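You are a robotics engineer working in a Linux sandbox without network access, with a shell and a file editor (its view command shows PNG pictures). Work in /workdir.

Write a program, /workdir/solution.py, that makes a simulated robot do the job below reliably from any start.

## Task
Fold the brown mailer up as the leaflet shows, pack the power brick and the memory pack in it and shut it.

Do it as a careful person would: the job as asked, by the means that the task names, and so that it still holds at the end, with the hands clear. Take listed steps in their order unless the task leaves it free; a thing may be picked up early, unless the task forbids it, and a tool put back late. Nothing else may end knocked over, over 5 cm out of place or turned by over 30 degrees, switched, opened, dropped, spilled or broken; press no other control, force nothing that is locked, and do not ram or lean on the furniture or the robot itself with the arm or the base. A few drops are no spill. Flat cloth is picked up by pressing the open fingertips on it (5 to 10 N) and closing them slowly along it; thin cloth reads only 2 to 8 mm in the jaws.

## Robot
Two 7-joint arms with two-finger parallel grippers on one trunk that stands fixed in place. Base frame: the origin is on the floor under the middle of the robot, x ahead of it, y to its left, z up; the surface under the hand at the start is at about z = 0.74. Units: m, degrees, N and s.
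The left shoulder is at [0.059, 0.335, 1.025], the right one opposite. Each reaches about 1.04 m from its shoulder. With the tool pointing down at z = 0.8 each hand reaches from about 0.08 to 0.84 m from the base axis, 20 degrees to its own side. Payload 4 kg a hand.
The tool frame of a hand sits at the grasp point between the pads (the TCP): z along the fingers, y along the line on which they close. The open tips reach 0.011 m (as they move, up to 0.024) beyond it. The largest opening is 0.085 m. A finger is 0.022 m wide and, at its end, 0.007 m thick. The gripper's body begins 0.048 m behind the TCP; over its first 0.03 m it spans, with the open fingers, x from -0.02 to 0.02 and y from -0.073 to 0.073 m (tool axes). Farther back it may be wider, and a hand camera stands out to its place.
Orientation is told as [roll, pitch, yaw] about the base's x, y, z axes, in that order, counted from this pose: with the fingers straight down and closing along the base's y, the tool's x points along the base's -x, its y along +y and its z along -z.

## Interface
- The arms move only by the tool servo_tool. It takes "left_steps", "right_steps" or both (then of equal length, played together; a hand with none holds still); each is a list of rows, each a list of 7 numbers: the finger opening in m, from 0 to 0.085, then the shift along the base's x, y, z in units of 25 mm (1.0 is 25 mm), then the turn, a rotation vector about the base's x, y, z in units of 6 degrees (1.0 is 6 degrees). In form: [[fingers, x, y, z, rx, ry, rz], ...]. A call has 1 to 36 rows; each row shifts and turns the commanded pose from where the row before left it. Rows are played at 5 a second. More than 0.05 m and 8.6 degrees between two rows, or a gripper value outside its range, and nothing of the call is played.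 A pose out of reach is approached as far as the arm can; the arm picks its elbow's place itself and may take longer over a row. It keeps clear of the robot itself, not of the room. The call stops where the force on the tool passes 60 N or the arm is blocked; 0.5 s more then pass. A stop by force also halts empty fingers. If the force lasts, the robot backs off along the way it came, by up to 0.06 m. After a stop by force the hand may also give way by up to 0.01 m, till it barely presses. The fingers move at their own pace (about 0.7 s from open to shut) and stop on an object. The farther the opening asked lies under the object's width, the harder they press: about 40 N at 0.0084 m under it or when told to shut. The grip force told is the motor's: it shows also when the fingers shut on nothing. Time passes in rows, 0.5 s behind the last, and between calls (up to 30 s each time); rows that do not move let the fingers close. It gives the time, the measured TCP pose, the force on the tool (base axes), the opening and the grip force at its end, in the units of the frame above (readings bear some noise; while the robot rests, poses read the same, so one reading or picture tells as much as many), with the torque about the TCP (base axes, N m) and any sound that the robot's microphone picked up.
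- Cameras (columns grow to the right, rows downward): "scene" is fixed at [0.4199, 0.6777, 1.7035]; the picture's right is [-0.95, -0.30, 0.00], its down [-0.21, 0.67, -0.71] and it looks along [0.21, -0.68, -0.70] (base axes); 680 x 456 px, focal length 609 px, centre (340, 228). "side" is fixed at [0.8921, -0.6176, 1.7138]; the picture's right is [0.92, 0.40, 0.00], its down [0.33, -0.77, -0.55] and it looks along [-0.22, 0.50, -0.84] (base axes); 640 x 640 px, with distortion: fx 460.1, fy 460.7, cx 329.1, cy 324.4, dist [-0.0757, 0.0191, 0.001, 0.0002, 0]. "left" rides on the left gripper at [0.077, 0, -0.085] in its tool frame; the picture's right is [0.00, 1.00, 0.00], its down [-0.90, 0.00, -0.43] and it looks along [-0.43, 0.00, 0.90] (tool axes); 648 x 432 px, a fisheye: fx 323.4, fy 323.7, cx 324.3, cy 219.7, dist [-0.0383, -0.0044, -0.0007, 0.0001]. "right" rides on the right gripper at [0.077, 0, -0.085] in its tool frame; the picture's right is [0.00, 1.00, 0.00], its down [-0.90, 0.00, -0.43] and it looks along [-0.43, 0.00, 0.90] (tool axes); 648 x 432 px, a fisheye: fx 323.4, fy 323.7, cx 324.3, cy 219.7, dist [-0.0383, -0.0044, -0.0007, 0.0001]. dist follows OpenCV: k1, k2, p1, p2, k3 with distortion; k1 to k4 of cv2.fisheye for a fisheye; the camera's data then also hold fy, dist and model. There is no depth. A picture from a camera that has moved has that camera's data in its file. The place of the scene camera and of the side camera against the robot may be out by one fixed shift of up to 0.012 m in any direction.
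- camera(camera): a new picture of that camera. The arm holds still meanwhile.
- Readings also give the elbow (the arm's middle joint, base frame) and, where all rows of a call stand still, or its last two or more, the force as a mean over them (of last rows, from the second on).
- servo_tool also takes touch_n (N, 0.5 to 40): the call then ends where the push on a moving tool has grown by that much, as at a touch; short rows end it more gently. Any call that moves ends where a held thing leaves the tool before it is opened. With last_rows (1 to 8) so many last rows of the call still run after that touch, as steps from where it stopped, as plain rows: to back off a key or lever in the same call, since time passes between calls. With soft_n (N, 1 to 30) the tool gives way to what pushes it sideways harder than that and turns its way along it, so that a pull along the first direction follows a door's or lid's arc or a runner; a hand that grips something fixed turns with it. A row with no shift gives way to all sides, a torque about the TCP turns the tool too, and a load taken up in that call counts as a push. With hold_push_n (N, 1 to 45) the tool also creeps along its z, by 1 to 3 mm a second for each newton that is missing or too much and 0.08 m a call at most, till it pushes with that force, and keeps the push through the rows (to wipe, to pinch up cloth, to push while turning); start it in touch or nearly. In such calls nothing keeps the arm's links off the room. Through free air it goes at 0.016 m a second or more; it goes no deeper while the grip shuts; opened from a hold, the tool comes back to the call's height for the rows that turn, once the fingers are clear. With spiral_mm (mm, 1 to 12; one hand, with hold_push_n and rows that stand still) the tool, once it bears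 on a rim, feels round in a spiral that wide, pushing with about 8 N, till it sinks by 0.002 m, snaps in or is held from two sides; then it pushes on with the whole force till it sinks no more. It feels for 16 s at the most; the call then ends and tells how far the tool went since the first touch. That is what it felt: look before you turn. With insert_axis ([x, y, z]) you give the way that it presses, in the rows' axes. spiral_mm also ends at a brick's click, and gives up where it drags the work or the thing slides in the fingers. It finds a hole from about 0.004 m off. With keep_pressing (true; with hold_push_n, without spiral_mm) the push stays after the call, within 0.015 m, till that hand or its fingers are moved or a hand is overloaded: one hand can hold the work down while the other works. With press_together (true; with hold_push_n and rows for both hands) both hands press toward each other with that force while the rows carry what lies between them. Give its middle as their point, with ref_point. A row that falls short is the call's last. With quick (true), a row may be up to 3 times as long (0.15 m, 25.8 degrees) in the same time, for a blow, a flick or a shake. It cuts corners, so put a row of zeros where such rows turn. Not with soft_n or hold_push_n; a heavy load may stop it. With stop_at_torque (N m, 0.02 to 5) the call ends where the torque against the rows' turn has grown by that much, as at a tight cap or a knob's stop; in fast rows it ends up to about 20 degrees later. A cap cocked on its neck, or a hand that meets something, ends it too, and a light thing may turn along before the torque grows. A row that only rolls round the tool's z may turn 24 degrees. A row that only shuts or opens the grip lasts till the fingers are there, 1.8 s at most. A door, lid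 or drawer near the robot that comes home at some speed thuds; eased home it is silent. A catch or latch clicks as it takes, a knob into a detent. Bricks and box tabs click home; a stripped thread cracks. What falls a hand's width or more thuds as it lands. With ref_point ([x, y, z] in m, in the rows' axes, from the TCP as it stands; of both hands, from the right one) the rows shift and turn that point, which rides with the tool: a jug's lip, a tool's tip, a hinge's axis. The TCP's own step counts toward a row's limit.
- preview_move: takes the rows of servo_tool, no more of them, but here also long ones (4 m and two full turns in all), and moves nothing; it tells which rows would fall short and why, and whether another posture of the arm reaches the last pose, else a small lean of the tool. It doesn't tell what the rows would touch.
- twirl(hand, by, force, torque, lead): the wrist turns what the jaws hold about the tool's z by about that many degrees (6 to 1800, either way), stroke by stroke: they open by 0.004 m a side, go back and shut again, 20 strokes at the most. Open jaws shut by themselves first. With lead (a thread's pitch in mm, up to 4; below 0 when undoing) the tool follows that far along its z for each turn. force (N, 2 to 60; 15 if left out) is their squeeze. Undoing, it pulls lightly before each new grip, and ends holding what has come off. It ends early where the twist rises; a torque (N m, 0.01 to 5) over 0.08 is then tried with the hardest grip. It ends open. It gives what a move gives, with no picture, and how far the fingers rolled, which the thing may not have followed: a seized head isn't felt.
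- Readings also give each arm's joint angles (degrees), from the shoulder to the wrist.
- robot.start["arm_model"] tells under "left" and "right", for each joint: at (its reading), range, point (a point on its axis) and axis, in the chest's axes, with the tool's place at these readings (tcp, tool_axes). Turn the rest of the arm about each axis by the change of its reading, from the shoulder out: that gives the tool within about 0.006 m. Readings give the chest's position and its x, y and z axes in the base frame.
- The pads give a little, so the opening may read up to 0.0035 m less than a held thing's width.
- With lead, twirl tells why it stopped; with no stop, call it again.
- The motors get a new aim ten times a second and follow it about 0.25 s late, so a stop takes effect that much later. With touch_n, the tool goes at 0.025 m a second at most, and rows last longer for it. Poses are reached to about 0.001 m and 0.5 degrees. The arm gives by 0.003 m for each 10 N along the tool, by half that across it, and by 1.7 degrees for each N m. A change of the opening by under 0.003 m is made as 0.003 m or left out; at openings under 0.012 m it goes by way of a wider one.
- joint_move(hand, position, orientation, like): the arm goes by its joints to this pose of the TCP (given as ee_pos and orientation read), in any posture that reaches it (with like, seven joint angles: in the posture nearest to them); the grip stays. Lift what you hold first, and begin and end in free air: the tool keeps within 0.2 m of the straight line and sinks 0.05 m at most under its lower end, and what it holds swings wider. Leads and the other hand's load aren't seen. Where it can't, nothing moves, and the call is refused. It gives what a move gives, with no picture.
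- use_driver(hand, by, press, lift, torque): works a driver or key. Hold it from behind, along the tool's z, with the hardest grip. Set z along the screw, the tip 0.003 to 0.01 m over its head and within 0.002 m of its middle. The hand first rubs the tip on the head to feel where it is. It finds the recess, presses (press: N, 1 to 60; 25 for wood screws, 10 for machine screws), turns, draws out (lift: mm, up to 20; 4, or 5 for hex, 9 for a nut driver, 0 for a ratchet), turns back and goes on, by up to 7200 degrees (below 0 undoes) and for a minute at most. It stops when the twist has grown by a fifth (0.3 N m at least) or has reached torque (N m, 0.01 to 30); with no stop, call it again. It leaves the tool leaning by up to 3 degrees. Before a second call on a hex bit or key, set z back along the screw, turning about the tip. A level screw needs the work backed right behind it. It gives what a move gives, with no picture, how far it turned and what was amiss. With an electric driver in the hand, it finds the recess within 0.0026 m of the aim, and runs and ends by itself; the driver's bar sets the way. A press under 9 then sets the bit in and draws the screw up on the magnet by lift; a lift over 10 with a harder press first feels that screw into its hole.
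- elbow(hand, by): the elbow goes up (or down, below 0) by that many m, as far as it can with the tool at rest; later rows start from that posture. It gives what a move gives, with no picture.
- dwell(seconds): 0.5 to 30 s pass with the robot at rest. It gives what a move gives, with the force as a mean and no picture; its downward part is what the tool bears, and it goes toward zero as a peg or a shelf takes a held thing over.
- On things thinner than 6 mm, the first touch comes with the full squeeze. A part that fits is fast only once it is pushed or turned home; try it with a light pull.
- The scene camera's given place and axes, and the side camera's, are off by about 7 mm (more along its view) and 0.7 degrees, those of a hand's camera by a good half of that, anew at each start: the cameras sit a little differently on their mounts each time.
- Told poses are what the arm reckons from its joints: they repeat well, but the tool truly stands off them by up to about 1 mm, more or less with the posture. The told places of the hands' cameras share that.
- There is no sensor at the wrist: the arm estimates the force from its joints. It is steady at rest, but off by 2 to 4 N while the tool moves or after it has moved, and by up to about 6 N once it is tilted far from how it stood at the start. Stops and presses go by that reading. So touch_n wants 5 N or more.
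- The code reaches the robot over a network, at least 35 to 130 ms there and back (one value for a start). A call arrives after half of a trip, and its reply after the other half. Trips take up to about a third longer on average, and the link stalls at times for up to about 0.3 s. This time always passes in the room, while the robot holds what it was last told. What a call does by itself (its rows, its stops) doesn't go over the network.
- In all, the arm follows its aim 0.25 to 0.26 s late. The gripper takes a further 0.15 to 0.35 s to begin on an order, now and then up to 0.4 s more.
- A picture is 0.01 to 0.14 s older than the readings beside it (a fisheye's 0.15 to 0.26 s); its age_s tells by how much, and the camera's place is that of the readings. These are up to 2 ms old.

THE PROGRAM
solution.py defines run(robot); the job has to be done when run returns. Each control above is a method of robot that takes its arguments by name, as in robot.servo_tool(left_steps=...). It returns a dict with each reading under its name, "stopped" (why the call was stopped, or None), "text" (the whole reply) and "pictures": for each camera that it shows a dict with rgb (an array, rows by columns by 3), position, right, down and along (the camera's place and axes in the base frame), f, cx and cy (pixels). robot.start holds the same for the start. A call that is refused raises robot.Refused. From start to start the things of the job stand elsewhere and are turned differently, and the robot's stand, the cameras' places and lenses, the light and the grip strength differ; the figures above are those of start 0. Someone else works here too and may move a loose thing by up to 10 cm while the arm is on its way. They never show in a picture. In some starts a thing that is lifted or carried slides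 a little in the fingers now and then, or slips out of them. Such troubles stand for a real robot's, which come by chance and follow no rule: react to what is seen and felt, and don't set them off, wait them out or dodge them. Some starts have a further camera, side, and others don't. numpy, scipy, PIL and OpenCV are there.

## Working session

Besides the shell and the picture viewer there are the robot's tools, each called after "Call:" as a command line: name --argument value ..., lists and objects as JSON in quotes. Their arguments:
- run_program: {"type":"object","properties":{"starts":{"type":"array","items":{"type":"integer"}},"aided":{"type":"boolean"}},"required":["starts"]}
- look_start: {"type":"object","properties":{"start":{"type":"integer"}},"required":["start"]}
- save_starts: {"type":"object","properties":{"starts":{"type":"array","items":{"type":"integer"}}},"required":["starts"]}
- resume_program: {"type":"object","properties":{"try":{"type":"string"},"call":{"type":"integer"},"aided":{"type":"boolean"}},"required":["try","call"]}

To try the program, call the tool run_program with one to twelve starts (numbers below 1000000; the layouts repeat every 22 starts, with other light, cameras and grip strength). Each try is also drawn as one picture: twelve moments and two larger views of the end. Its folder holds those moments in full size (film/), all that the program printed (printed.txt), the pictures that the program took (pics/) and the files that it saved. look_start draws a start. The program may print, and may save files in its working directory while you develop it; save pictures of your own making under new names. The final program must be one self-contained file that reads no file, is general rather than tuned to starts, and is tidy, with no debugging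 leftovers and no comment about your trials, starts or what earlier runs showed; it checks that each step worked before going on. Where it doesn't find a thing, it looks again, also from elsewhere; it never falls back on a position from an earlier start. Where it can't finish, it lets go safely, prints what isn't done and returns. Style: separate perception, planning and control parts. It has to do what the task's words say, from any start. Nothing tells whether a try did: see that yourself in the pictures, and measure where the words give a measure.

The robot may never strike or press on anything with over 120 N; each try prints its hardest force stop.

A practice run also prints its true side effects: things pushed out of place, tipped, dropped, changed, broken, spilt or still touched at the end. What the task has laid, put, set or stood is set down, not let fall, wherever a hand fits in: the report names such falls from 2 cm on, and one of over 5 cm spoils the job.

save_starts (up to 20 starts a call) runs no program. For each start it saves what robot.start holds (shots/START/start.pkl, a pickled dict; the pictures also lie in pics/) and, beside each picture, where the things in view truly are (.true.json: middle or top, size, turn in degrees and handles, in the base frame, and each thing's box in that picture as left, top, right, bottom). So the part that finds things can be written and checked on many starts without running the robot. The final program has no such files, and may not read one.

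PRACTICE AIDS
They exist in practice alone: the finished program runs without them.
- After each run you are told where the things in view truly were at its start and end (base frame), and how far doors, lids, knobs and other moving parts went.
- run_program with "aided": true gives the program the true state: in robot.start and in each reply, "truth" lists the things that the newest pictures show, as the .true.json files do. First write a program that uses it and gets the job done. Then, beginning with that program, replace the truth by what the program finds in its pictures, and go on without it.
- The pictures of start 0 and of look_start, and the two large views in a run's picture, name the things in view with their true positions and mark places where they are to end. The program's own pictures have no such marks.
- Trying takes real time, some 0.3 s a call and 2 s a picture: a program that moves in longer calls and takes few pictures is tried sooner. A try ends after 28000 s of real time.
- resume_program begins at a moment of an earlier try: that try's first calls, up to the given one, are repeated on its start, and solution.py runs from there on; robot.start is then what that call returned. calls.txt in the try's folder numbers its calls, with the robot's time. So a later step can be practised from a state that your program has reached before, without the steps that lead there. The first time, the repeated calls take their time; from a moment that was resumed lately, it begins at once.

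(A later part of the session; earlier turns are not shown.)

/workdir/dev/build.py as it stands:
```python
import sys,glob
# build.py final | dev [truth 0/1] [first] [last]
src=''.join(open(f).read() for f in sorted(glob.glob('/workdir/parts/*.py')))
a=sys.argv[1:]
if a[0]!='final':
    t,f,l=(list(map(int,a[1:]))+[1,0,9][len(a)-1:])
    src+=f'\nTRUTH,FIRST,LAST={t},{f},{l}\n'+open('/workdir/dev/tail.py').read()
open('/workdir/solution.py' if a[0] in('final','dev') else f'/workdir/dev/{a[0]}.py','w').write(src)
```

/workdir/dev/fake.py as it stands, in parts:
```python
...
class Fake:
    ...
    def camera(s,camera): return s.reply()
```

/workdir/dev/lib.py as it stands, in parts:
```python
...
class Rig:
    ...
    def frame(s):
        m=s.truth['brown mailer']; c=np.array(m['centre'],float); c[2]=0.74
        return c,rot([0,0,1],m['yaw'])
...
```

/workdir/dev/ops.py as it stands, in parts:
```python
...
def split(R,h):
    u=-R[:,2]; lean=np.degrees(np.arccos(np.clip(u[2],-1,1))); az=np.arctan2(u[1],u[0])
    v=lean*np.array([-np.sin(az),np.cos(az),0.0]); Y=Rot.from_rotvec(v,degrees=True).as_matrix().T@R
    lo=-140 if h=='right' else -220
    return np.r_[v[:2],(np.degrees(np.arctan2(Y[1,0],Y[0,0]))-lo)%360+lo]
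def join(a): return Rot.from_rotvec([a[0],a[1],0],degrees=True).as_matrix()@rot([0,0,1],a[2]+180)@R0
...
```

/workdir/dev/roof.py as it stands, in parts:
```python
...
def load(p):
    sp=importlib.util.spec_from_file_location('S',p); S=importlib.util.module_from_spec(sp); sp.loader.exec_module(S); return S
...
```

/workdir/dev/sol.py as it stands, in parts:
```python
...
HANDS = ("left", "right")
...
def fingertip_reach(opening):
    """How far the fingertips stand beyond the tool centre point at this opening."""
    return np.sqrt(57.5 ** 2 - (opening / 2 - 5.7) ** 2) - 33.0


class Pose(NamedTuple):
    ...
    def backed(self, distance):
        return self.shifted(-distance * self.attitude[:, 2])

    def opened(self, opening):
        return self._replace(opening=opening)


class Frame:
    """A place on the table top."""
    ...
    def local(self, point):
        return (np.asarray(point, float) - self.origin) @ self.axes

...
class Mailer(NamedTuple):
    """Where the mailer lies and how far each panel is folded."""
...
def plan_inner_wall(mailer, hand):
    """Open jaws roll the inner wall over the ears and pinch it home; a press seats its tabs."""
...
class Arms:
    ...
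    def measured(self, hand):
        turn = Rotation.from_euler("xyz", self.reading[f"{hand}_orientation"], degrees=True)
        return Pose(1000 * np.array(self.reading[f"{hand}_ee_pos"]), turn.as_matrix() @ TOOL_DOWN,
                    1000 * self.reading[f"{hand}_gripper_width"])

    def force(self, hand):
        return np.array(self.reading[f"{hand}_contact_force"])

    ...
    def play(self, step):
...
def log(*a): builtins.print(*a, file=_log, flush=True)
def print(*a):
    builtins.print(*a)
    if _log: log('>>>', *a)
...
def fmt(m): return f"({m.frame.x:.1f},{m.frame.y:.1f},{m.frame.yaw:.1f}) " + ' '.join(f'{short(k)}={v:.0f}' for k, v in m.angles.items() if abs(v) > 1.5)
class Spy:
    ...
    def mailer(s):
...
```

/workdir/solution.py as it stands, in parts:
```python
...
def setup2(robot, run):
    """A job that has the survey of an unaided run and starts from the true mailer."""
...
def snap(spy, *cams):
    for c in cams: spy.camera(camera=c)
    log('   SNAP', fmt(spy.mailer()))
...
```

Call:
resume_program --try "106_start166" --call 229 --aided true

```text
start 166: the program ran to its end; ended at 674 s after 119 calls; force stops 0; side effects: none; picture: runs/108_start166/film.png
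truly, at the start (base frame, m): brown mailer middle [0.523, 0.04, 0.741], turned -88.0 degrees; power brick middle [0.686, 0.352, 0.752], turned -131.0 degrees; brown mailer inside top [0.527, 0.04, 0.743], turned -88.0 degrees; memory pack middle [0.709, -0.197, 0.749], turned -4.0 degrees; brown mailer left inner wall middle [0.517, 0.251, 0.741], turned to 0.0 degrees (shut 90.0, open 0.0); brown mailer left wall top middle [0.518, 0.215, 0.741], turned to 0.0 degrees (shut 90.0, open 0.0); brown mailer left outer wall middle [0.519, 0.177, 0.741], turned to 0.0 degrees (shut 90.0, open 0.0); brown mailer left front ear middle [0.425, 0.164, 0.741], turned to -0.0 degrees (shut 90.0, open 0.0); brown mailer right inner wall middle [0.53, -0.172, 0.741], turned to 0.0 degrees (shut 90.0, open 0.0); brown mailer right wall top middle [0.529, -0.135, 0.741], turned to 0.0 degrees (shut 90.0, open 0.0); brown mailer left back ear middle [0.614, 0.17, 0.741], turned to 0.0 degrees (shut 90.0, open 0.0); brown mailer right outer wall middle [0.528, -0.098, 0.741], turned to 0.0 degrees (shut 90.0, open 0.0); brown mailer right front ear middle [0.433, -0.091, 0.741], turned to -0.0 degrees (shut 90.0, open 0.0); brown mailer right back ear middle [0.621, -0.085, 0.741], turned to 0.0 degrees (shut 90.0, open 0.0); brown mailer front wall middle [0.428, 0.037, 0.741], turned to 0.0 degrees (shut 90.0, open 0.0); brown mailer left lid wing middle [0.71, 0.163, 0.741], turned to 0.0 degrees (shut 90.0, open 0.0)
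truly, at the end (base frame, m): brown mailer middle [0.552, 0.06, 0.741], turned -89.0 degrees; power brick middle [0.724, 0.42, 0.752], turned 52.0 degrees; brown mailer inside top [0.556, 0.06, 0.743], turned -89.0 degrees; memory pack middle [0.723, -0.308, 0.749], turned 137.0 degrees; brown mailer right lid wing middle [0.619, -0.057, 0.87], turned to 0.1 degrees (shut 90.0, open 0.0); brown mailer right wall top middle [0.553, -0.04, 0.809], turned to 91.7 degrees (shut 90.0, open 0.0); brown mailer left lid wing middle [0.616, 0.178, 0.87], turned to -0.8 degrees (shut 90.0, open 0.0); brown mailer right inner wall middle [0.553, -0.037, 0.776], turned to 87.7 degrees (shut 90.0, open 0.0); brown mailer right outer wall middle [0.553, -0.044, 0.776], turned to 89.6 degrees (shut 90.0, open 0.0); brown mailer right front ear middle [0.519, -0.041, 0.774], turned to 89.5 degrees (shut 90.0, open 0.0); brown mailer tuck flap middle [0.62, 0.06, 0.96], turned to 1.1 degrees (shut 90.0, open 0.0); brown mailer lid middle [0.617, 0.06, 0.869], turned to -1.0 degrees (shut 90.0, open 0.0); brown mailer right back ear middle [0.587, -0.04, 0.775], turned to 89.5 degrees (shut 90.0, open 0.0); brown mailer front wall middle [0.49, 0.059, 0.775], turned to 89.6 degrees (shut 90.0, open 0.0); brown mailer left inner wall middle [0.55, 0.245, 0.812], turned to 1.1 degrees (shut 90.0, open 0.0); brown mailer back wall middle [0.614, 0.06, 0.776], turned to 88.7 degrees (shut 90.0, open 0.0)
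truly, parts that move: brown mailer left inner wall turns from 90 (shut) to 0 (open) degrees: 0 at the start, 0 to 6.1 on the way, 1.1 at the end; brown mailer left wall top turns from 90 (shut) to 0 (open) degrees: 0 at the start, 0 to 6.8 on the way, 1.1 at the end; brown mailer left outer wall turns from 90 (shut) to 0 (open) degrees: 0 at the start, -0.1 to 85.4 on the way, 39.7 at the end; brown mailer left front ear turns from 90 (shut) to 0 (open) degrees: -0 at the start, -1.4 to 150.8 on the way, 85.4 at the end; brown mailer right inner wall turns from 90 (shut) to 0 (open) degrees: 0 at the start, 0 to 109.3 on the way, 87.7 at the end; brown mailer right wall top turns from 90 (shut) to 0 (open) degrees: 0 at the start, 0 to 98.1 on the way, 91.7 at the end; brown mailer left back ear turns from 90 (shut) to 0 (open) degrees: 0 at the start, -3.5 to 149.8 on the way, 84.3 at the end; brown mailer right outer wall turns from 90 (shut) to 0 (open) degrees: 0 at the start, 0 to 93.3 on the way, 89.6 at the end
```

```bash
cd /workdir; cat runs/108_start166/log.txt | sed -E 's/ (LT|LI|LW|RW|lid|flap|LO)=-?[0-9]+//g' | grep -v '^--' | grep -v '^\[.*| $' | cut -c1-150; sed -n 229,280p runs/106_start166/calls.txt | awk 'NR>1{printf "%s:%.1f%s ", $1, $2-p, ($4=="servo_tool"?"":"("$4")")} {p=$2} END{print ""}'; echo; for s in 160 161 162 163; do python - <<E
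import re
L=[l.split() for l in open('runs/106_start$s/calls.txt')]
d=[i for i,l in enumerate(L) if l[3]=='dwell']
i=d[8]
print($s,' '.join(f"{float(L[k][1])-float(L[k-1][1]):.1f}{'' if L[k][3]=='servo_tool' else '('+L[k][3][:3]+')'}" for k in range(i-21,i+29)))
E
done
```

```text
true (550.7,60.0,-89.0) LFE=87 RFE=85 RBE=85 RO=44
seen (549.4,58.7,-89.1) front=79 back=68 LFE=85 LBE=83 RFE=85 RBE=84 RO=46
[4] 586s joint R0(209,-18,270) f[1,-1,2] g0 e-289 | (550.7,60.0,-89.0) LFE=87 RFE=85 RBE=85 RO=44
[5] 591s servo L22(-56,-9,17) f[0,0,0] g0 e208 | (550.6,60.0,-89.1) front=79 back=68 LBE=87
[6] 593s servo L6(-57,-10,3) f[-2,-3,16] g0 e206 | (550.8,59.8,-89.5)
[9] 603s servo R36(255,-9,66) f[0,-1,0] g56 e-486 | front=78
[11] 610s servo R24(90,-9,81) f[1,1,4] g56 e-283 | RFE=106 RBE=106 RO=93 RT=52 RI=19
   SNAP (550.8,59.8,-89.5) front=78 back=68 LFE=87 LBE=87 RFE=106 RBE=106 RO=93 RT=52 RI=19
[14] 611s servo R2(92,-9,81) f[0,0,5] g56 e-286 | RFE=98 RBE=102 RO=92 RI=20
   SNAP (550.8,59.8,-89.5) front=78 back=68 LFE=87 LBE=87 RFE=98 RBE=102 RO=92 RT=52 RI=20
[18] 614s servo L3(-57,-10,101) f[0,1,1] g0 e219 | (550.8,59.9,-89.4) RFE=97 RI=21
   SNAP (550.8,59.9,-89.4) front=78 back=68 LFE=87 LBE=87 RFE=97 RBE=102 RO=92 RT=52 RI=21
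[21] 616s servo L3(-101,5,121) f[0,1,1] g85 e210 | (551.0,60.0,-89.0)
   SNAP (551.0,60.0,-89.0) front=78 back=68 LFE=87 LBE=87 RFE=97 RBE=102 RO=92 RT=52 RI=21
[24] 617s servo L5(-99,4,84) f[1,-1,1] g85 e201 | RBE=101 RI=22
   SNAP (551.0,60.0,-89.0) front=78 back=68 LFE=87 LBE=87 RFE=97 RBE=101 RO=92 RT=52 RI=22
[27] 619s servo L6(-99,8,69) f[1,1,12] g87 e199 | RFE=98 RBE=100 RO=91
   SNAP (551.0,60.0,-89.0) front=78 back=68 LFE=87 LBE=87 RFE=98 RBE=100 RO=91 RT=52 RI=22
   SNAP (551.0,60.0,-89.0) front=78 back=68 LFE=87 LBE=87 RFE=98 RBE=100 RO=91 RT=52 RI=22
[32] 621s servo L2(-99,5,63) f[1,1,8] g83 e200 | LFE=88 RFE=90 RBE=92 RO=90 RT=54 RI=21
   SNAP (551.0,60.0,-89.0) front=78 back=68 LFE=88 LBE=87 RFE=90 RBE=92 RO=90 RT=54 RI=21
[35] 623s servo L2(-99,2,62) f[1,-1,7] g74 e200 | RBE=90 RT=55
   SNAP (551.0,60.0,-89.0) front=78 back=68 LFE=88 LBE=87 RFE=90 RBE=90 RO=90 RT=55 RI=21
[38] 624s servo L2(-99,0,61) f[1,-1,9] g66 e199 | RI=20
   SNAP (551.0,60.0,-89.0) front=78 back=68 LFE=88 LBE=87 RFE=90 RBE=90 RO=90 RT=55 RI=20
[41] 626s servo L2(-99,0,59) f[0,1,7] g58 e199 | LBE=86 RT=56
   SNAP (551.0,60.0,-89.0) front=78 back=68 LFE=88 LBE=86 RFE=90 RBE=90 RO=90 RT=56 RI=20
   SNAP (551.0,60.0,-89.0) front=78 back=68 LFE=88 LBE=86 RFE=90 RBE=90 RO=90 RT=56 RI=20
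   SNAP (551.0,60.0,-89.0) front=78 back=68 LFE=88 LBE=86 RFE=90 RBE=90 RO=90 RT=56 RI=20
[50] 634s servo L4(-100,-2,74) f[1,1,1] g48 e202 | LFE=86 LBE=85
   ! stopped in row 4 (left hand): the held thing left the tool; the commanded pose is now the measured one
[51] 635s servo L1(-100,-2,81) f[0,0,1] g48 e204 | RI=19
   SNAP (551.0,60.0,-89.0) front=78 back=68 LFE=86 LBE=85 RFE=90 RBE=90 RO=90 RT=56 RI=19
   SNAP (551.0,60.0,-89.0) front=78 back=68 LFE=86 LBE=85 RFE=90 RBE=90 RO=90 RT=56 RI=19
   SNAP (551.0,60.0,-89.0) front=78 back=68 LFE=86 LBE=85 RFE=90 RBE=90 RO=90 RT=56 RI=19
   SNAP (551.0,60.0,-89.0) front=78 back=68 LFE=86 LBE=85 RFE=90 RBE=90 RO=90 RT=56 RI=19
[62] 640s servo L2(-99,1,65) f[0,1,12] g81 e198 | LFE=87 LBE=86
   SNAP (551.0,60.0,-89.0) front=78 back=68 LFE=87 LBE=86 RFE=90 RBE=90 RO=90 RT=56 RI=19
[65] 642s servo L2(-99,0,65) f[0,0,11] g80 e199 | LFE=88
   SNAP (551.0,60.0,-89.0) front=78 back=68 LFE=88 LBE=86 RFE=90 RBE=90 RO=90 RT=56 RI=19
   SNAP (551.0,60.0,-89.0) front=78 back=68 LFE=88 LBE=86 RFE=90 RBE=90 RO=90 RT=56 RI=19
[71] 644s servo L2(-99,-0,64) f[0,-1,14] g67 e199 | RI=18
   SNAP (551.0,60.0,-89.0) front=78 back=68 LFE=88 LBE=86 RFE=90 RBE=90 RO=90 RT=56 RI=18
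[74] 646s servo L2(-99,-0,64) f[-1,-1,15] g63 e199 | LBE=87
   SNAP (551.0,60.0,-89.0) front=78 back=68 LFE=88 LBE=87 RFE=90 RBE=90 RO=90 RT=56 RI=18
[77] 648s servo L5(-100,-2,67) f[0,2,-1] g61 e199 | LFE=87 LBE=86
   ! stopped in row 5 (left hand): the held thing left the tool; the commanded pose is now the measured one
   SNAP (551.0,60.0,-89.0) front=78 back=68 LFE=87 LBE=86 RFE=90 RBE=90 RO=90 RT=56 RI=18
[81] 652s servo R10(86,-9,45) f[0,2,4] g49 e-252 | (550.8,60.4,-89.5) front=85 LFE=86 RT=72 RI=56
   SNAP (550.8,60.4,-89.5) front=85 back=68 LFE=86 LBE=86 RFE=90 RBE=90 RO=90 RT=72 RI=56
[84] 653s servo L4(-99,-1,64) f[-1,1,7] g62 e200 | (551.0,60.3,-89.0) RT=74 RI=54
   SNAP (551.0,60.3,-89.0) front=85 back=68 LFE=86 LBE=86 RFE=90 RBE=90 RO=90 RT=74 RI=54
[87] 655s servo R6(89,-9,21) f[0,1,3] g36 e-240 | (550.8,60.4,-89.5) front=89 RO=89 RT=96 RI=57
   SNAP (550.8,60.4,-89.5) front=89 back=68 LFE=86 LBE=86 RFE=90 RBE=90 RO=89 RT=96 RI=57
[90] 656s servo R3(91,-10,15) f[1,0,2] g32 e-240 | front=90 RT=98 RI=61
   SNAP (550.8,60.4,-89.5) front=90 back=68 LFE=86 LBE=86 RFE=90 RBE=90 RO=89 RT=98 RI=61
[93] 660s servo R13(100,-10,15) f[2,1,5] g9 e-248 | (551.6,59.7,-89.2) LFE=85 LBE=84 RO=90 RT=71 RI=109
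   SNAP (551.6,59.7,-89.2) front=90 back=68 LFE=85 LBE=84 RFE=90 RBE=90 RO=90 RT=71 RI=109
   SNAP (551.6,59.7,-89.2) front=90 back=68 LFE=85 LBE=84 RFE=90 RBE=90 RO=90 RT=71 RI=109
[98] 663s servo R6(101,-10,23) f[2,0,1] g76 e-248 | RT=76 RI=103
   SNAP (551.6,59.7,-89.2) front=90 back=68 LFE=85 LBE=84 RFE=90 RBE=90 RO=90 RT=76 RI=103
[101] 664s servo R4(101,-10,163) f[2,1,1] g76 e-268 | (551.6,59.7,-89.3) back=89 RT=77
   SNAP (551.6,59.7,-89.3) front=90 back=89 LFE=85 LBE=84 RFE=90 RBE=90 RO=90 RT=77 RI=103
   SNAP (551.6,59.7,-89.3) front=90 back=89 LFE=85 LBE=84 RFE=90 RBE=90 RO=90 RT=77 RI=103
[107] 668s servo R4(98,-10,76) f[1,-2,2] g0 e-258 | (551.7,59.7,-89.0) RI=102
   SNAP (551.7,59.7,-89.0) front=90 back=89 LFE=85 LBE=84 RFE=90 RBE=90 RO=90 RT=77 RI=102
[110] 670s servo R8(97,-10,70) f[4,-3,24] g0 e-257 | RT=93 RI=88
   ! heard: click, click
   SNAP (551.7,59.7,-89.0) front=90 back=89 LFE=85 LBE=84 RFE=90 RBE=90 RO=90 RT=93 RI=88
[113] 671s servo R2(97,-10,130) f[2,-1,1] g0 e-266 | (551.6,59.7,-89.2) RT=92
   SNAP (551.6,59.7,-89.2) front=90 back=89 LFE=85 LBE=84 RFE=90 RBE=90 RO=90 RT=92 RI=88
[116] 672s servo L3(-100,-3,84) f[1,0,0] g61 e203 | (552.0,59.7,-89.0)
[117] 673s servo L4(-100,-3,194) f[0,1,2] g61 e221 | (551.7,59.6,-89.4)
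   SNAP (551.7,59.6,-89.4) front=90 back=89 LFE=85 LBE=84 RFE=90 RBE=90 RO=90 RT=92 RI=88
230:5.9(joint_move) 231:5.7 232:1.8 233:1.3 234:1.1 235:0.1(camera) 236:8.1 237:0.9 238:5.4 239:1.0 240:1.3 241:1.1 242:1.2 243:1.5 244:1.8 245:1.6 246:1.0 247:1.0 248:1.0 249:1.0 250:1.5 251:5.5(dwell) 252:1.4 253:1.5 254:1.8 255:1.3 256:1.0 257:1.4 258:1.4 259:1.7 260:1.3 261:1.1 262:2.6 263:2.0 264:1.7 265:1.2 266:3.9 267:2.7 268:1.4 269:1.5 270:1.4 271:2.2 272:1.1 273:1.1 274:1.4 275:5.1 276:7.9 277:1.3 278:0.1(camera) 279:0.1(camera) 280:11.6 

160 8.4(joi) 4.9 1.8 1.3 1.2 0.0(cam) 8.8 0.9 5.4 1.0 1.3 1.2 1.2 1.5 1.8 0.9 1.7 1.0 1.4 1.5 1.0 5.5(dwe) 1.4 1.5 1.8 1.6 1.5 1.5 1.3 1.7 1.3 1.1 2.6 1.4 2.2 1.2 3.5 3.0 2.1 1.6 1.3 2.2 0.9 1.2 1.4 5.3 7.9 1.3 0.1(cam) 0.1(cam)
161 0.1(cam) 5.7(joi) 4.9 1.8 1.4 1.2 0.1(cam) 8.1 1.0 5.4 1.0 1.4 1.2 1.2 1.5 1.8 1.0 1.6 1.0 1.0 1.0 5.5(dwe) 1.2 0.8 1.6 1.8 1.8 1.8 1.0 1.2 2.0 1.0 1.4 1.1 2.6 1.4 1.8 1.2 3.4 2.6 1.4 1.6 1.4 2.2 1.0 1.4 1.4 5.1 7.9 1.1
162 0.1(cam) 6.1(joi) 5.0 1.8 1.4 1.2 0.1(cam) 8.1 1.0 5.4 1.0 1.4 1.2 1.3 1.5 1.9 1.5 1.5 1.5 1.0 1.2 5.6(dwe) 1.3 0.8 1.6 1.8 1.7 1.0 1.2 1.8 2.1 1.4 1.2 2.6 1.4 1.8 1.2 3.3 3.1 1.4 1.6 1.4 2.2 1.0 1.2 1.4 5.3 7.8 1.4 0.1(cam)
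163 0.2(cam) 8.9 1.8 1.5 1.2 0.1(cam) 8.8 1.0 5.5 1.0 1.5 1.2 1.2 1.6 1.9 1.7 1.6 1.2 1.1 1.0 1.0 5.7(dwe) 1.1 0.9 1.6 1.8 1.3 1.5 1.6 1.4 1.9 1.5 1.2 2.7 1.4 1.8 1.3 3.6 3.0 2.2 1.7 2.1 2.5 1.2 1.2 1.4 5.3 7.8 1.3 0.1(cam)
```

```bash
cd /workdir && cat > dev/e166b.py <<'F'
def run(robot):
    spy, job = setup2(robot, '106_start166')
    _, looks = pickle.load(open('/workdir/dev/chain_106_start166.pkl', 'rb'))
    u, f, a, _ = [l for l in looks if l[0][-1] == '322_right'][0]
    job.mailer = Mailer(Frame(*f), a)
    for c in ('scene', 'side', 'left', 'right'): spy.camera(camera=c)
    log('true', fmt(spy.mailer())); log('seen', fmt(job.mailer))
    for h in HANDS:
        m = job.arms.measured(h); log(h, np.round(spy.mailer().frame.local(m.backed(-fingertip_reach(m.opening)).point), 1), m.opening, job.arms.force(h))
    steps = plan_inner_wall(job.mailer, 'right')
    first = [i for i, s in enumerate(steps) if isinstance(s, Move) and len(s.paths.get('right', [])) == 4][0]
    job.arms.aims['left'] = job.arms.aims['left'].opened(steps[first - 1].paths['left'][-1].opening)
    job.arms.aims['right'] = job.arms.aims['right'].opened(56)
    for i, step in list(enumerate(steps))[first:first + 7]:
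        log('--', i, type(step).__name__)
        job.arms.play(step)
        snap(spy, 'side', 'right')
F
bash dev/exp.sh 1 < dev/e166b.py
```

```text
(no output)
```

Call:
resume_program --try "106_start166" --call 261 --aided true

```text
start 166: the program ran to its end; ended at 663 s after 24 calls; force stops 0; side effects: mailer left front ear is still touched; mailer left back ear is still touched; picture: runs/109_start166/film.png
truly, at the start (base frame, m): brown mailer middle [0.523, 0.04, 0.741], turned -88.0 degrees; power brick middle [0.686, 0.352, 0.752], turned -131.0 degrees; brown mailer inside top [0.527, 0.04, 0.743], turned -88.0 degrees; memory pack middle [0.709, -0.197, 0.749], turned -4.0 degrees; brown mailer left inner wall middle [0.517, 0.251, 0.741], turned to 0.0 degrees (shut 90.0, open 0.0); brown mailer left wall top middle [0.518, 0.215, 0.741], turned to 0.0 degrees (shut 90.0, open 0.0); brown mailer left outer wall middle [0.519, 0.177, 0.741], turned to 0.0 degrees (shut 90.0, open 0.0); brown mailer left front ear middle [0.425, 0.164, 0.741], turned to -0.0 degrees (shut 90.0, open 0.0); brown mailer right inner wall middle [0.53, -0.172, 0.741], turned to 0.0 degrees (shut 90.0, open 0.0); brown mailer right wall top middle [0.529, -0.135, 0.741], turned to 0.0 degrees (shut 90.0, open 0.0); brown mailer left back ear middle [0.614, 0.17, 0.741], turned to 0.0 degrees (shut 90.0, open 0.0); brown mailer right outer wall middle [0.528, -0.098, 0.741], turned to 0.0 degrees (shut 90.0, open 0.0); brown mailer right front ear middle [0.433, -0.091, 0.741], turned to -0.0 degrees (shut 90.0, open 0.0); brown mailer right back ear middle [0.621, -0.085, 0.741], turned to 0.0 degrees (shut 90.0, open 0.0); brown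 mailer front wall middle [0.428, 0.037, 0.741], turned to 0.0 degrees (shut 90.0, open 0.0); brown mailer left lid wing middle [0.71, 0.163, 0.741], turned to 0.0 degrees (shut 90.0, open 0.0)
truly, at the end (base frame, m): brown mailer middle [0.552, 0.059, 0.741], turned -89.0 degrees; power brick middle [0.724, 0.42, 0.752], turned 52.0 degrees; brown mailer inside top [0.556, 0.059, 0.743], turned -89.0 degrees; memory pack middle [0.723, -0.308, 0.749], turned 137.0 degrees; brown mailer right outer wall middle [0.553, -0.044, 0.776], turned to 89.7 degrees (shut 90.0, open 0.0); brown mailer right inner wall middle [0.553, -0.037, 0.778], turned to 102.6 degrees (shut 90.0, open 0.0); brown mailer right front ear middle [0.519, -0.041, 0.774], turned to 89.6 degrees (shut 90.0, open 0.0); brown mailer right wall top middle [0.553, -0.041, 0.81], turned to 76.6 degrees (shut 90.0, open 0.0); brown mailer right back ear middle [0.588, -0.04, 0.775], turned to 89.6 degrees (shut 90.0, open 0.0); brown mailer left front ear middle [0.517, 0.161, 0.774], turned to 85.8 degrees (shut 90.0, open 0.0); brown mailer left back ear middle [0.586, 0.163, 0.775], turned to 83.6 degrees (shut 90.0, open 0.0); brown mailer left outer wall middle [0.55, 0.19, 0.762], turned to 37.3 degrees (shut 90.0, open 0.0); brown mailer left wall top middle [0.55, 0.22, 0.785], turned to 1.1 degrees (shut 90.0, open 0.0); brown mailer left lid wing middle [0.619, 0.178, 0.87], turned to -0.5 degrees (shut 90.0, open 0.0); brown mailer left inner wall middle [0.55, 0.248, 0.808], turned to 1.1 degrees (shut 90.0, open 0.0); brown mailer front wall middle [0.49, 0.059, 0.775], turned to 90.1 degrees (shut 90.0, open 0.0)
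truly, parts that move: brown mailer left inner wall turns from 90 (shut) to 0 (open) degrees: 0 at the start, 0 to 1.3 on the way, 1.1 at the end; brown mailer left wall top turns from 90 (shut) to 0 (open) degrees: 0 at the start, 0 to 1.3 on the way, 1.1 at the end; brown mailer left outer wall turns from 90 (shut) to 0 (open) degrees: 0 at the start, 0 to 45.2 on the way, 37.3 at the end; brown mailer left front ear turns from 90 (shut) to 0 (open) degrees: -0 at the start, -0 to 88.5 on the way, 85.8 at the end; brown mailer right inner wall turns from 90 (shut) to 0 (open) degrees: 0 at the start, 0 to 109 on the way, 102.6 at the end; brown mailer right wall top turns from 90 (shut) to 0 (open) degrees: 0 at the start, 0 to 98 on the way, 76.6 at the end; brown mailer left back ear turns from 90 (shut) to 0 (open) degrees: 0 at the start, 0 to 88.8 on the way, 83.6 at the end; brown mailer right outer wall turns from 90 (shut) to 0 (open) degrees: 0 at the start, 0 to 93.3 on the way, 89.7 at the end
```

```bash
cd /workdir; cat runs/109_start166/log.txt | sed -E 's/ (LT|LI|LW|RW|lid|flap|LO)=-?[0-9]+//g' | grep -v '^--' | cut -c1-150; ls runs/109_start166/pics | grep png | tr '\n' ' '
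```

```text
true (551.0,60.0,-89.0) LFE=85 LBE=86 RFE=90 RBE=90 RO=90 RT=56 RI=18
seen (549.4,58.7,-89.1) front=79 back=68 LFE=85 LBE=83 RFE=85 RBE=84 RO=46
left [-100.1   -1.9   67.3] 63.70000000000001 [ 0.1 -0.7  1.1]
right [ 93.8 -10.6  81.1] 55.9 [-0.6 -2.   2.1]
[5] 651s servo R10(86,-9,44) f[1,1,4] g48 e-255 | (550.8,60.7,-89.4) front=84 LFE=84 LBE=86 RFE=90 RBE=90 RO=90 RT=71 RI=58
   SNAP (550.8,60.7,-89.4) front=84 LFE=84 LBE=86 RFE=90 RBE=90 RO=90 RT=71 RI=58
[8] 653s servo L4(-98,-3,64) f[-1,0,7] g62 e199 | front=88 LFE=86 LBE=87 RT=73 RI=56
   SNAP (550.8,60.7,-89.4) front=86 LFE=86 LBE=87 RFE=90 RBE=90 RO=89 RT=73 RI=56
[11] 655s servo R6(88,-9,20) f[1,-1,3] g36 e-244 | front=90 RBE=89 RO=89 RT=95 RI=57
   SNAP (550.8,60.7,-89.4) front=90 LFE=86 LBE=87 RFE=90 RBE=89 RO=89 RT=95 RI=57
[14] 657s servo R3(91,-9,14) f[0,2,3] g33 e-243 | RBE=90 RT=98 RI=61
   SNAP (550.8,60.7,-89.4) front=90 LFE=86 LBE=87 RFE=90 RBE=90 RO=89 RT=98 RI=61
[17] 660s servo R13(100,-10,14) f[-1,2,6] g9 e-251 | (551.6,59.5,-89.2) LBE=84 RO=90 RT=71 RI=109
   SNAP (551.6,59.5,-89.2) front=90 LFE=86 LBE=84 RFE=90 RBE=90 RO=90 RT=71 RI=109
   SNAP (551.6,59.5,-89.2) front=90 LFE=86 LBE=84 RFE=90 RBE=90 RO=90 RT=71 RI=109
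[22] 663s servo R6(100,-10,22) f[1,0,0] g76 e-250 | (551.8,59.4,-89.5) RT=77 RI=103
   SNAP (551.8,59.4,-89.5) front=90 LFE=86 LBE=84 RFE=90 RBE=90 RO=90 RT=77 RI=103
307_scene.png 308_side.png 309_left.png 310_right.png 312_side.png 313_right.png 315_side.png 316_right.png 318_side.png 319_right.png 321_side.png 322_right.png 324_side.png 325_right.png 326_side.png 327_right.png 329_side.png 330_right.png 
```

```bash
cd /workdir && cat > dev/e166c.py <<'F'
def run(robot):
    spy, job = setup2(robot, '106_start166')
    log(robot.start.get('text'))
    for c in ('scene', 'side', 'left', 'right'): spy.camera(camera=c)
    log('true', fmt(spy.mailer()))
    for h in HANDS:
        m = job.arms.measured(h); log(h, np.round(spy.mailer().frame.local(m.backed(-fingertip_reach(m.opening)).point), 1), m.opening, job.arms.force(h))
F
bash dev/exp.sh 1 < dev/e166c.py
```

```text
(no output)
```

Call:
resume_program --try "106_start166" --call 263 --aided true

```text
start 166: the program ran to its end; ended at 652 s after 4 calls; force stops 0; side effects: mailer left front ear is still touched; mailer left back ear is still touched; mailer right inner is still touched; picture: runs/110_start166/film.png
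truly, at the start (base frame, m): brown mailer middle [0.523, 0.04, 0.741], turned -88.0 degrees; power brick middle [0.686, 0.352, 0.752], turned -131.0 degrees; brown mailer inside top [0.527, 0.04, 0.743], turned -88.0 degrees; memory pack middle [0.709, -0.197, 0.749], turned -4.0 degrees; brown mailer left inner wall middle [0.517, 0.251, 0.741], turned to 0.0 degrees (shut 90.0, open 0.0); brown mailer left wall top middle [0.518, 0.215, 0.741], turned to 0.0 degrees (shut 90.0, open 0.0); brown mailer left outer wall middle [0.519, 0.177, 0.741], turned to 0.0 degrees (shut 90.0, open 0.0); brown mailer left front ear middle [0.425, 0.164, 0.741], turned to -0.0 degrees (shut 90.0, open 0.0); brown mailer right inner wall middle [0.53, -0.172, 0.741], turned to 0.0 degrees (shut 90.0, open 0.0); brown mailer right wall top middle [0.529, -0.135, 0.741], turned to 0.0 degrees (shut 90.0, open 0.0); brown mailer left back ear middle [0.614, 0.17, 0.741], turned to 0.0 degrees (shut 90.0, open 0.0); brown mailer right outer wall middle [0.528, -0.098, 0.741], turned to 0.0 degrees (shut 90.0, open 0.0); brown mailer right front ear middle [0.433, -0.091, 0.741], turned to -0.0 degrees (shut 90.0, open 0.0); brown mailer right back ear middle [0.621, -0.085, 0.741], turned to 0.0 degrees (shut 90.0, open 0.0); brown mailer front wall middle [0.428, 0.037, 0.741], turned to 0.0 degrees (shut 90.0, open 0.0); brown mailer left lid wing middle [0.71, 0.163, 0.741], turned to 0.0 degrees (shut 90.0, open 0.0)
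truly, at the end (base frame, m): brown mailer middle [0.551, 0.06, 0.741], turned -89.0 degrees; power brick middle [0.724, 0.42, 0.752], turned 52.0 degrees; brown mailer inside top [0.555, 0.06, 0.743], turned -89.0 degrees; memory pack middle [0.723, -0.308, 0.749], turned 137.0 degrees; brown mailer right wall top middle [0.552, -0.042, 0.811], turned to 73.3 degrees (shut 90.0, open 0.0); brown mailer right inner wall middle [0.552, -0.012, 0.792], turned to 54.2 degrees (shut 90.0, open 0.0); brown mailer right outer wall middle [0.552, -0.044, 0.776], turned to 88.8 degrees (shut 90.0, open 0.0); brown mailer right front ear middle [0.518, -0.041, 0.775], turned to 89.5 degrees (shut 90.0, open 0.0); brown mailer right back ear middle [0.591, -0.04, 0.778], turned to 90.0 degrees (shut 90.0, open 0.0); brown mailer left front ear middle [0.515, 0.161, 0.775], turned to 85.6 degrees (shut 90.0, open 0.0); brown mailer left back ear middle [0.589, 0.161, 0.778], turned to 86.7 degrees (shut 90.0, open 0.0); brown mailer left outer wall middle [0.55, 0.191, 0.761], turned to 34.7 degrees (shut 90.0, open 0.0); brown mailer left wall top middle [0.549, 0.222, 0.782], turned to 1.1 degrees (shut 90.0, open 0.0); brown mailer left inner wall middle [0.549, 0.251, 0.804], turned to 1.2 degrees (shut 90.0, open 0.0); brown mailer left lid wing middle [0.63, 0.178, 0.869], turned to -0.5 degrees (shut 90.0, open 0.0); brown mailer front wall middle [0.489, 0.059, 0.775], turned to 89.0 degrees (shut 90.0, open 0.0)
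truly, parts that move: brown mailer left inner wall turns from 90 (shut) to 0 (open) degrees: 0 at the start, 0 to 1.3 on the way, 1.2 at the end; brown mailer left wall top turns from 90 (shut) to 0 (open) degrees: 0 at the start, 0 to 1.2 on the way, 1.1 at the end; brown mailer left outer wall turns from 90 (shut) to 0 (open) degrees: 0 at the start, 0 to 43.8 on the way, 34.7 at the end; brown mailer left front ear turns from 90 (shut) to 0 (open) degrees: -0 at the start, -0 to 85.9 on the way, 85.6 at the end; brown mailer right inner wall turns from 90 (shut) to 0 (open) degrees: 0 at the start, 0 to 56.1 on the way, 54.2 at the end; brown mailer right wall top turns from 90 (shut) to 0 (open) degrees: 0 at the start, 0 to 73.3 on the way, 73.3 at the end; brown mailer left back ear turns from 90 (shut) to 0 (open) degrees: 0 at the start, 0 to 87.2 on the way, 86.7 at the end; brown mailer right outer wall turns from 90 (shut) to 0 (open) degrees: 0 at the start, 0 to 90.3 on the way, 88.8 at the end
```

Call:
resume_program --try "106_start166" --call 265 --aided true

```text
start 166: the program ran to its end; ended at 655 s after 4 calls; force stops 0; side effects: mailer left front ear is still touched; mailer left back ear is still touched; mailer right inner is still touched; mailer right side is still touched; picture: runs/111_start166/film.png
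truly, at the start (base frame, m): brown mailer middle [0.523, 0.04, 0.741], turned -88.0 degrees; power brick middle [0.686, 0.352, 0.752], turned -131.0 degrees; brown mailer inside top [0.527, 0.04, 0.743], turned -88.0 degrees; memory pack middle [0.709, -0.197, 0.749], turned -4.0 degrees; brown mailer left inner wall middle [0.517, 0.251, 0.741], turned to 0.0 degrees (shut 90.0, open 0.0); brown mailer left wall top middle [0.518, 0.215, 0.741], turned to 0.0 degrees (shut 90.0, open 0.0); brown mailer left outer wall middle [0.519, 0.177, 0.741], turned to 0.0 degrees (shut 90.0, open 0.0); brown mailer left front ear middle [0.425, 0.164, 0.741], turned to -0.0 degrees (shut 90.0, open 0.0); brown mailer right inner wall middle [0.53, -0.172, 0.741], turned to 0.0 degrees (shut 90.0, open 0.0); brown mailer right wall top middle [0.529, -0.135, 0.741], turned to 0.0 degrees (shut 90.0, open 0.0); brown mailer left back ear middle [0.614, 0.17, 0.741], turned to 0.0 degrees (shut 90.0, open 0.0); brown mailer right outer wall middle [0.528, -0.098, 0.741], turned to 0.0 degrees (shut 90.0, open 0.0); brown mailer right front ear middle [0.433, -0.091, 0.741], turned to -0.0 degrees (shut 90.0, open 0.0); brown mailer right back ear middle [0.621, -0.085, 0.741], turned to 0.0 degrees (shut 90.0, open 0.0); brown mailer front wall middle [0.428, 0.037, 0.741], turned to 0.0 degrees (shut 90.0, open 0.0); brown mailer left lid wing middle [0.71, 0.163, 0.741], turned to 0.0 degrees (shut 90.0, open 0.0)
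truly, at the end (base frame, m): brown mailer middle [0.551, 0.06, 0.742], turned -89.0 degrees; power brick middle [0.724, 0.42, 0.752], turned 52.0 degrees; brown mailer inside top [0.555, 0.06, 0.743], turned -89.0 degrees; memory pack middle [0.723, -0.308, 0.749], turned 137.0 degrees; brown mailer right inner wall middle [0.552, -0.026, 0.781], turned to 84.0 degrees (shut 90.0, open 0.0); brown mailer right outer wall middle [0.552, -0.045, 0.776], turned to 88.8 degrees (shut 90.0, open 0.0); brown mailer right front ear middle [0.518, -0.041, 0.775], turned to 89.5 degrees (shut 90.0, open 0.0); brown mailer right wall top middle [0.552, -0.042, 0.811], turned to 74.6 degrees (shut 90.0, open 0.0); brown mailer right back ear middle [0.59, -0.04, 0.777], turned to 89.3 degrees (shut 90.0, open 0.0); brown mailer left front ear middle [0.516, 0.161, 0.775], turned to 85.5 degrees (shut 90.0, open 0.0); brown mailer left back ear middle [0.588, 0.161, 0.777], turned to 86.6 degrees (shut 90.0, open 0.0); brown mailer left outer wall middle [0.55, 0.191, 0.761], turned to 34.7 degrees (shut 90.0, open 0.0); brown mailer left wall top middle [0.549, 0.222, 0.782], turned to 1.1 degrees (shut 90.0, open 0.0); brown mailer left inner wall middle [0.549, 0.251, 0.804], turned to 1.2 degrees (shut 90.0, open 0.0); brown mailer left lid wing middle [0.629, 0.178, 0.869], turned to -0.5 degrees (shut 90.0, open 0.0); brown mailer front wall middle [0.489, 0.059, 0.775], turned to 89.2 degrees (shut 90.0, open 0.0)
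truly, parts that move: brown mailer left inner wall turns from 90 (shut) to 0 (open) degrees: 0 at the start, 0 to 1.3 on the way, 1.2 at the end; brown mailer left wall top turns from 90 (shut) to 0 (open) degrees: 0 at the start, 0 to 1.2 on the way, 1.1 at the end; brown mailer left outer wall turns from 90 (shut) to 0 (open) degrees: 0 at the start, 0 to 43.8 on the way, 34.7 at the end; brown mailer left front ear turns from 90 (shut) to 0 (open) degrees: -0 at the start, -0 to 85.9 on the way, 85.5 at the end; brown mailer right inner wall turns from 90 (shut) to 0 (open) degrees: 0 at the start, 0 to 84 on the way, 84 at the end; brown mailer right wall top turns from 90 (shut) to 0 (open) degrees: 0 at the start, 0 to 74.9 on the way, 74.6 at the end; brown mailer left back ear turns from 90 (shut) to 0 (open) degrees: 0 at the start, 0 to 87.2 on the way, 86.6 at the end; brown mailer right outer wall turns from 90 (shut) to 0 (open) degrees: 0 at the start, 0 to 90.3 on the way, 88.8 at the end
```

```bash
cd /workdir; for r in 110 111; do cat runs/${r}_start166/log.txt | grep -v -E "joint angles|elbow|chest|torque" | sed -E 's/ (LT|LI|LW|RW|lid|flap|LO)=-?[0-9]+//g' | cut -c1-200; ls runs/${r}_start166/pics | grep png | tr '\n' ' '; done
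```

```text
t: 649.5
left_ee_pos: [0.5457, 0.1586, 0.8232]
left_orientation: [-0.1, -0.2, -89.3]
left_contact_force: [-1.3, 0.4, 8.6]
left_mean force: [0.2, 0.93, 9.1]
left_gripper_width: 0.0541
left_gripper_force: 1.5
right_ee_pos: [0.5428, -0.0269, 0.806]
right_orientation: [1.8, 0.0, 0.8]
right_contact_force: [0.0, 0.3, 1.2]
right_mean force: [0.24, 0.35, 1.11]
right_gripper_width: 0.0481
right_gripper_force: 0.8
left joints allow a turn about the tool's z of: [330.0, -110.0]
true (551.1,59.7,-89.4) front=89 LFE=86 LBE=87 RFE=90 RBE=90 RO=89 RT=73 RI=54
left [-98.9  -4.5  62.8] 54.1 [-1.3  0.4  8.6]
right [85.8 -9.2 44.5] 48.099999999999994 [0.  0.3 1.2]
310_scene.png 311_side.png 312_left.png 313_right.png t: 652.4
left_ee_pos: [0.5476, 0.1588, 0.8219]
left_orientation: [0.3, -0.2, -89.2]
left_contact_force: [0.7, 0.1, 7.7]
left_gripper_width: 0.064
left_gripper_force: 1.0
right_ee_pos: [0.5426, -0.0305, 0.7781]
right_orientation: [-0.1, 0.3, 0.7]
right_contact_force: [0.6, 1.1, 2.8]
right_gripper_width: 0.0328
right_gripper_force: 0.8
right joints allow a turn about the tool's z of: [360.0, -60.0]
true (551.1,59.7,-89.4) front=89 LFE=86 LBE=87 RFE=90 RBE=89 RO=89 RT=75 RI=84
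left [-99.1  -2.4  63.8] 64.0 [0.7 0.1 7.7]
right [90.1 -9.5 14.6] 32.800000000000004 [0.6 1.1 2.8]
312_scene.png 313_side.png 314_left.png 315_right.png 
```

```bash
cd /workdir && python - <<'E'
from PIL import Image, ImageDraw
names=[('109','309_left'),('110','312_left'),('111','314_left'),('109','316_right'),('110','313_right'),('111','315_right')]
W,H=648,432
sheet=Image.new('RGB',(W*3,H*2))
for i,(r,n) in enumerate(names):
    im=Image.open(f'runs/{r}_start166/pics/{n}.png').convert('RGB')
    ImageDraw.Draw(im).text((5,5),r+' '+n,fill=(255,255,0))
    sheet.paste(im,((i%3)*W,(i//3)*H))
sheet.save('view/s166.png')
E
grep -n '"front ear\|ear"' parts/0_geometry.py; sed -n '/^class Panel/,/^class Mailer/p' parts/0_geometry.py
```

```text
159:            ("front ear", "front", 100, [(x, -y) for x, y in ear]),
160:            ("back ear", "back", 100, ear),
class Panel(NamedTuple):
    parent: str
    hinge: tuple
    axis: tuple
    outline: np.ndarray


def blank_panels():
    """The panels of the flat blank, each hinged on its parent; folding up counts positive."""
    def symmetric(half):
        return half + [(-x, y) for x, y in half[::-1]]

    corner = [(62 + 25 * cos(a), 285.5 + 25 * sin(a)) for a in (0, 22.5, 45, 67.5, 90)]
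    ear = [(100, 64.5), (154, 64.5), (158.2, 70), (158.2, 112.5), (133.7, 126), (100, 128.5)]
    wing = [(92.2, 131.5), (112, 138), (122, 144.5), (132, 154), (141.7, 168), (151, 182),
            (151, 220), (92.2, 241.5)]
    front = [(0, -119.4), (7, -122.3), (10, -129.4), (100, -129.4), (100, -61.4)]
    panels = {
        "bottom": (None, (0, 0), (1, 0), symmetric([(103.3, -61.4), (103.3, 61.4)])),
        "front": ("bottom", (0, -61.4), (-1, 0), symmetric(front)[:-1]),
        "back": ("bottom", (0, 61.4), (1, 0), symmetric([(100, 61.4), (100, 129.5)])),
        "lid": ("back", (0, 129.5), (1, 0), symmetric([(92.2, 129.5), (92.2, 249)])),
        "flap": ("lid", (0, 249), (1, 0), symmetric([(87, 249)] + corner)),
    }
    for hand, side in SIDE.items():
        for name, parent, hinge, outline in (
            ("front ear", "front", 100, [(x, -y) for x, y in ear]),
            ("back ear", "back", 100, ear),
            ("wing", "lid", 92.2, wing),
            ("outer", "bottom", 103.3, [(103.3, -63), (171.3, -63), (171.3, 63), (103.3, 63)]),
            ("top", f"{hand} outer", 171.3,
             [(171.3, -59.6), (178.3, -59.6), (178.3, 59.6), (171.3, 59.6)]),
            ("inner", f"{hand} top", 178.3,
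             [(178.3, -59.6), (245.3, -56.6), (245.3, 56.6), (178.3, 59.6)]),
        ):
            panels[f"{hand} {name}"] = (parent, (side * hinge, 0), (0, -side),
                                        [(side * x, y) for x, y in outline])
    return {name: Panel(parent, hinge, axis, np.array(outline, float))
            for name, (parent, hinge, axis, outline) in panels.items()}


PANELS = blank_panels()


def placement(panel, angles):
    """Rotation and shift that take a panel's middle plane from the flat blank to its place."""
    parent, hinge, axis, _ = PANELS[panel]
    if parent is None:
        return np.eye(3), UP * CARD / 2
    turn, shift = placement(parent, angles)
    fold, pivot = rotation(np.r_[axis, 0] * angles.get(panel, 0.0)), np.r_[hinge, 0]
    return turn @ fold, turn @ (pivot - fold @ pivot) + shift


def on_panel(panel, angles, x, y, z=0.0):
    turn, shift = placement(panel, angles)
    return turn @ [x, y, z] + shift


def outer_face(panel, angles, x, y):
    """A point on the side of a panel that lay on the table, and that side's normal."""
    turn, shift = placement(panel, angles)
    return turn @ [x, y, -CARD / 2] + shift, -turn[:, 2]


class Mailer(NamedTuple):
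```

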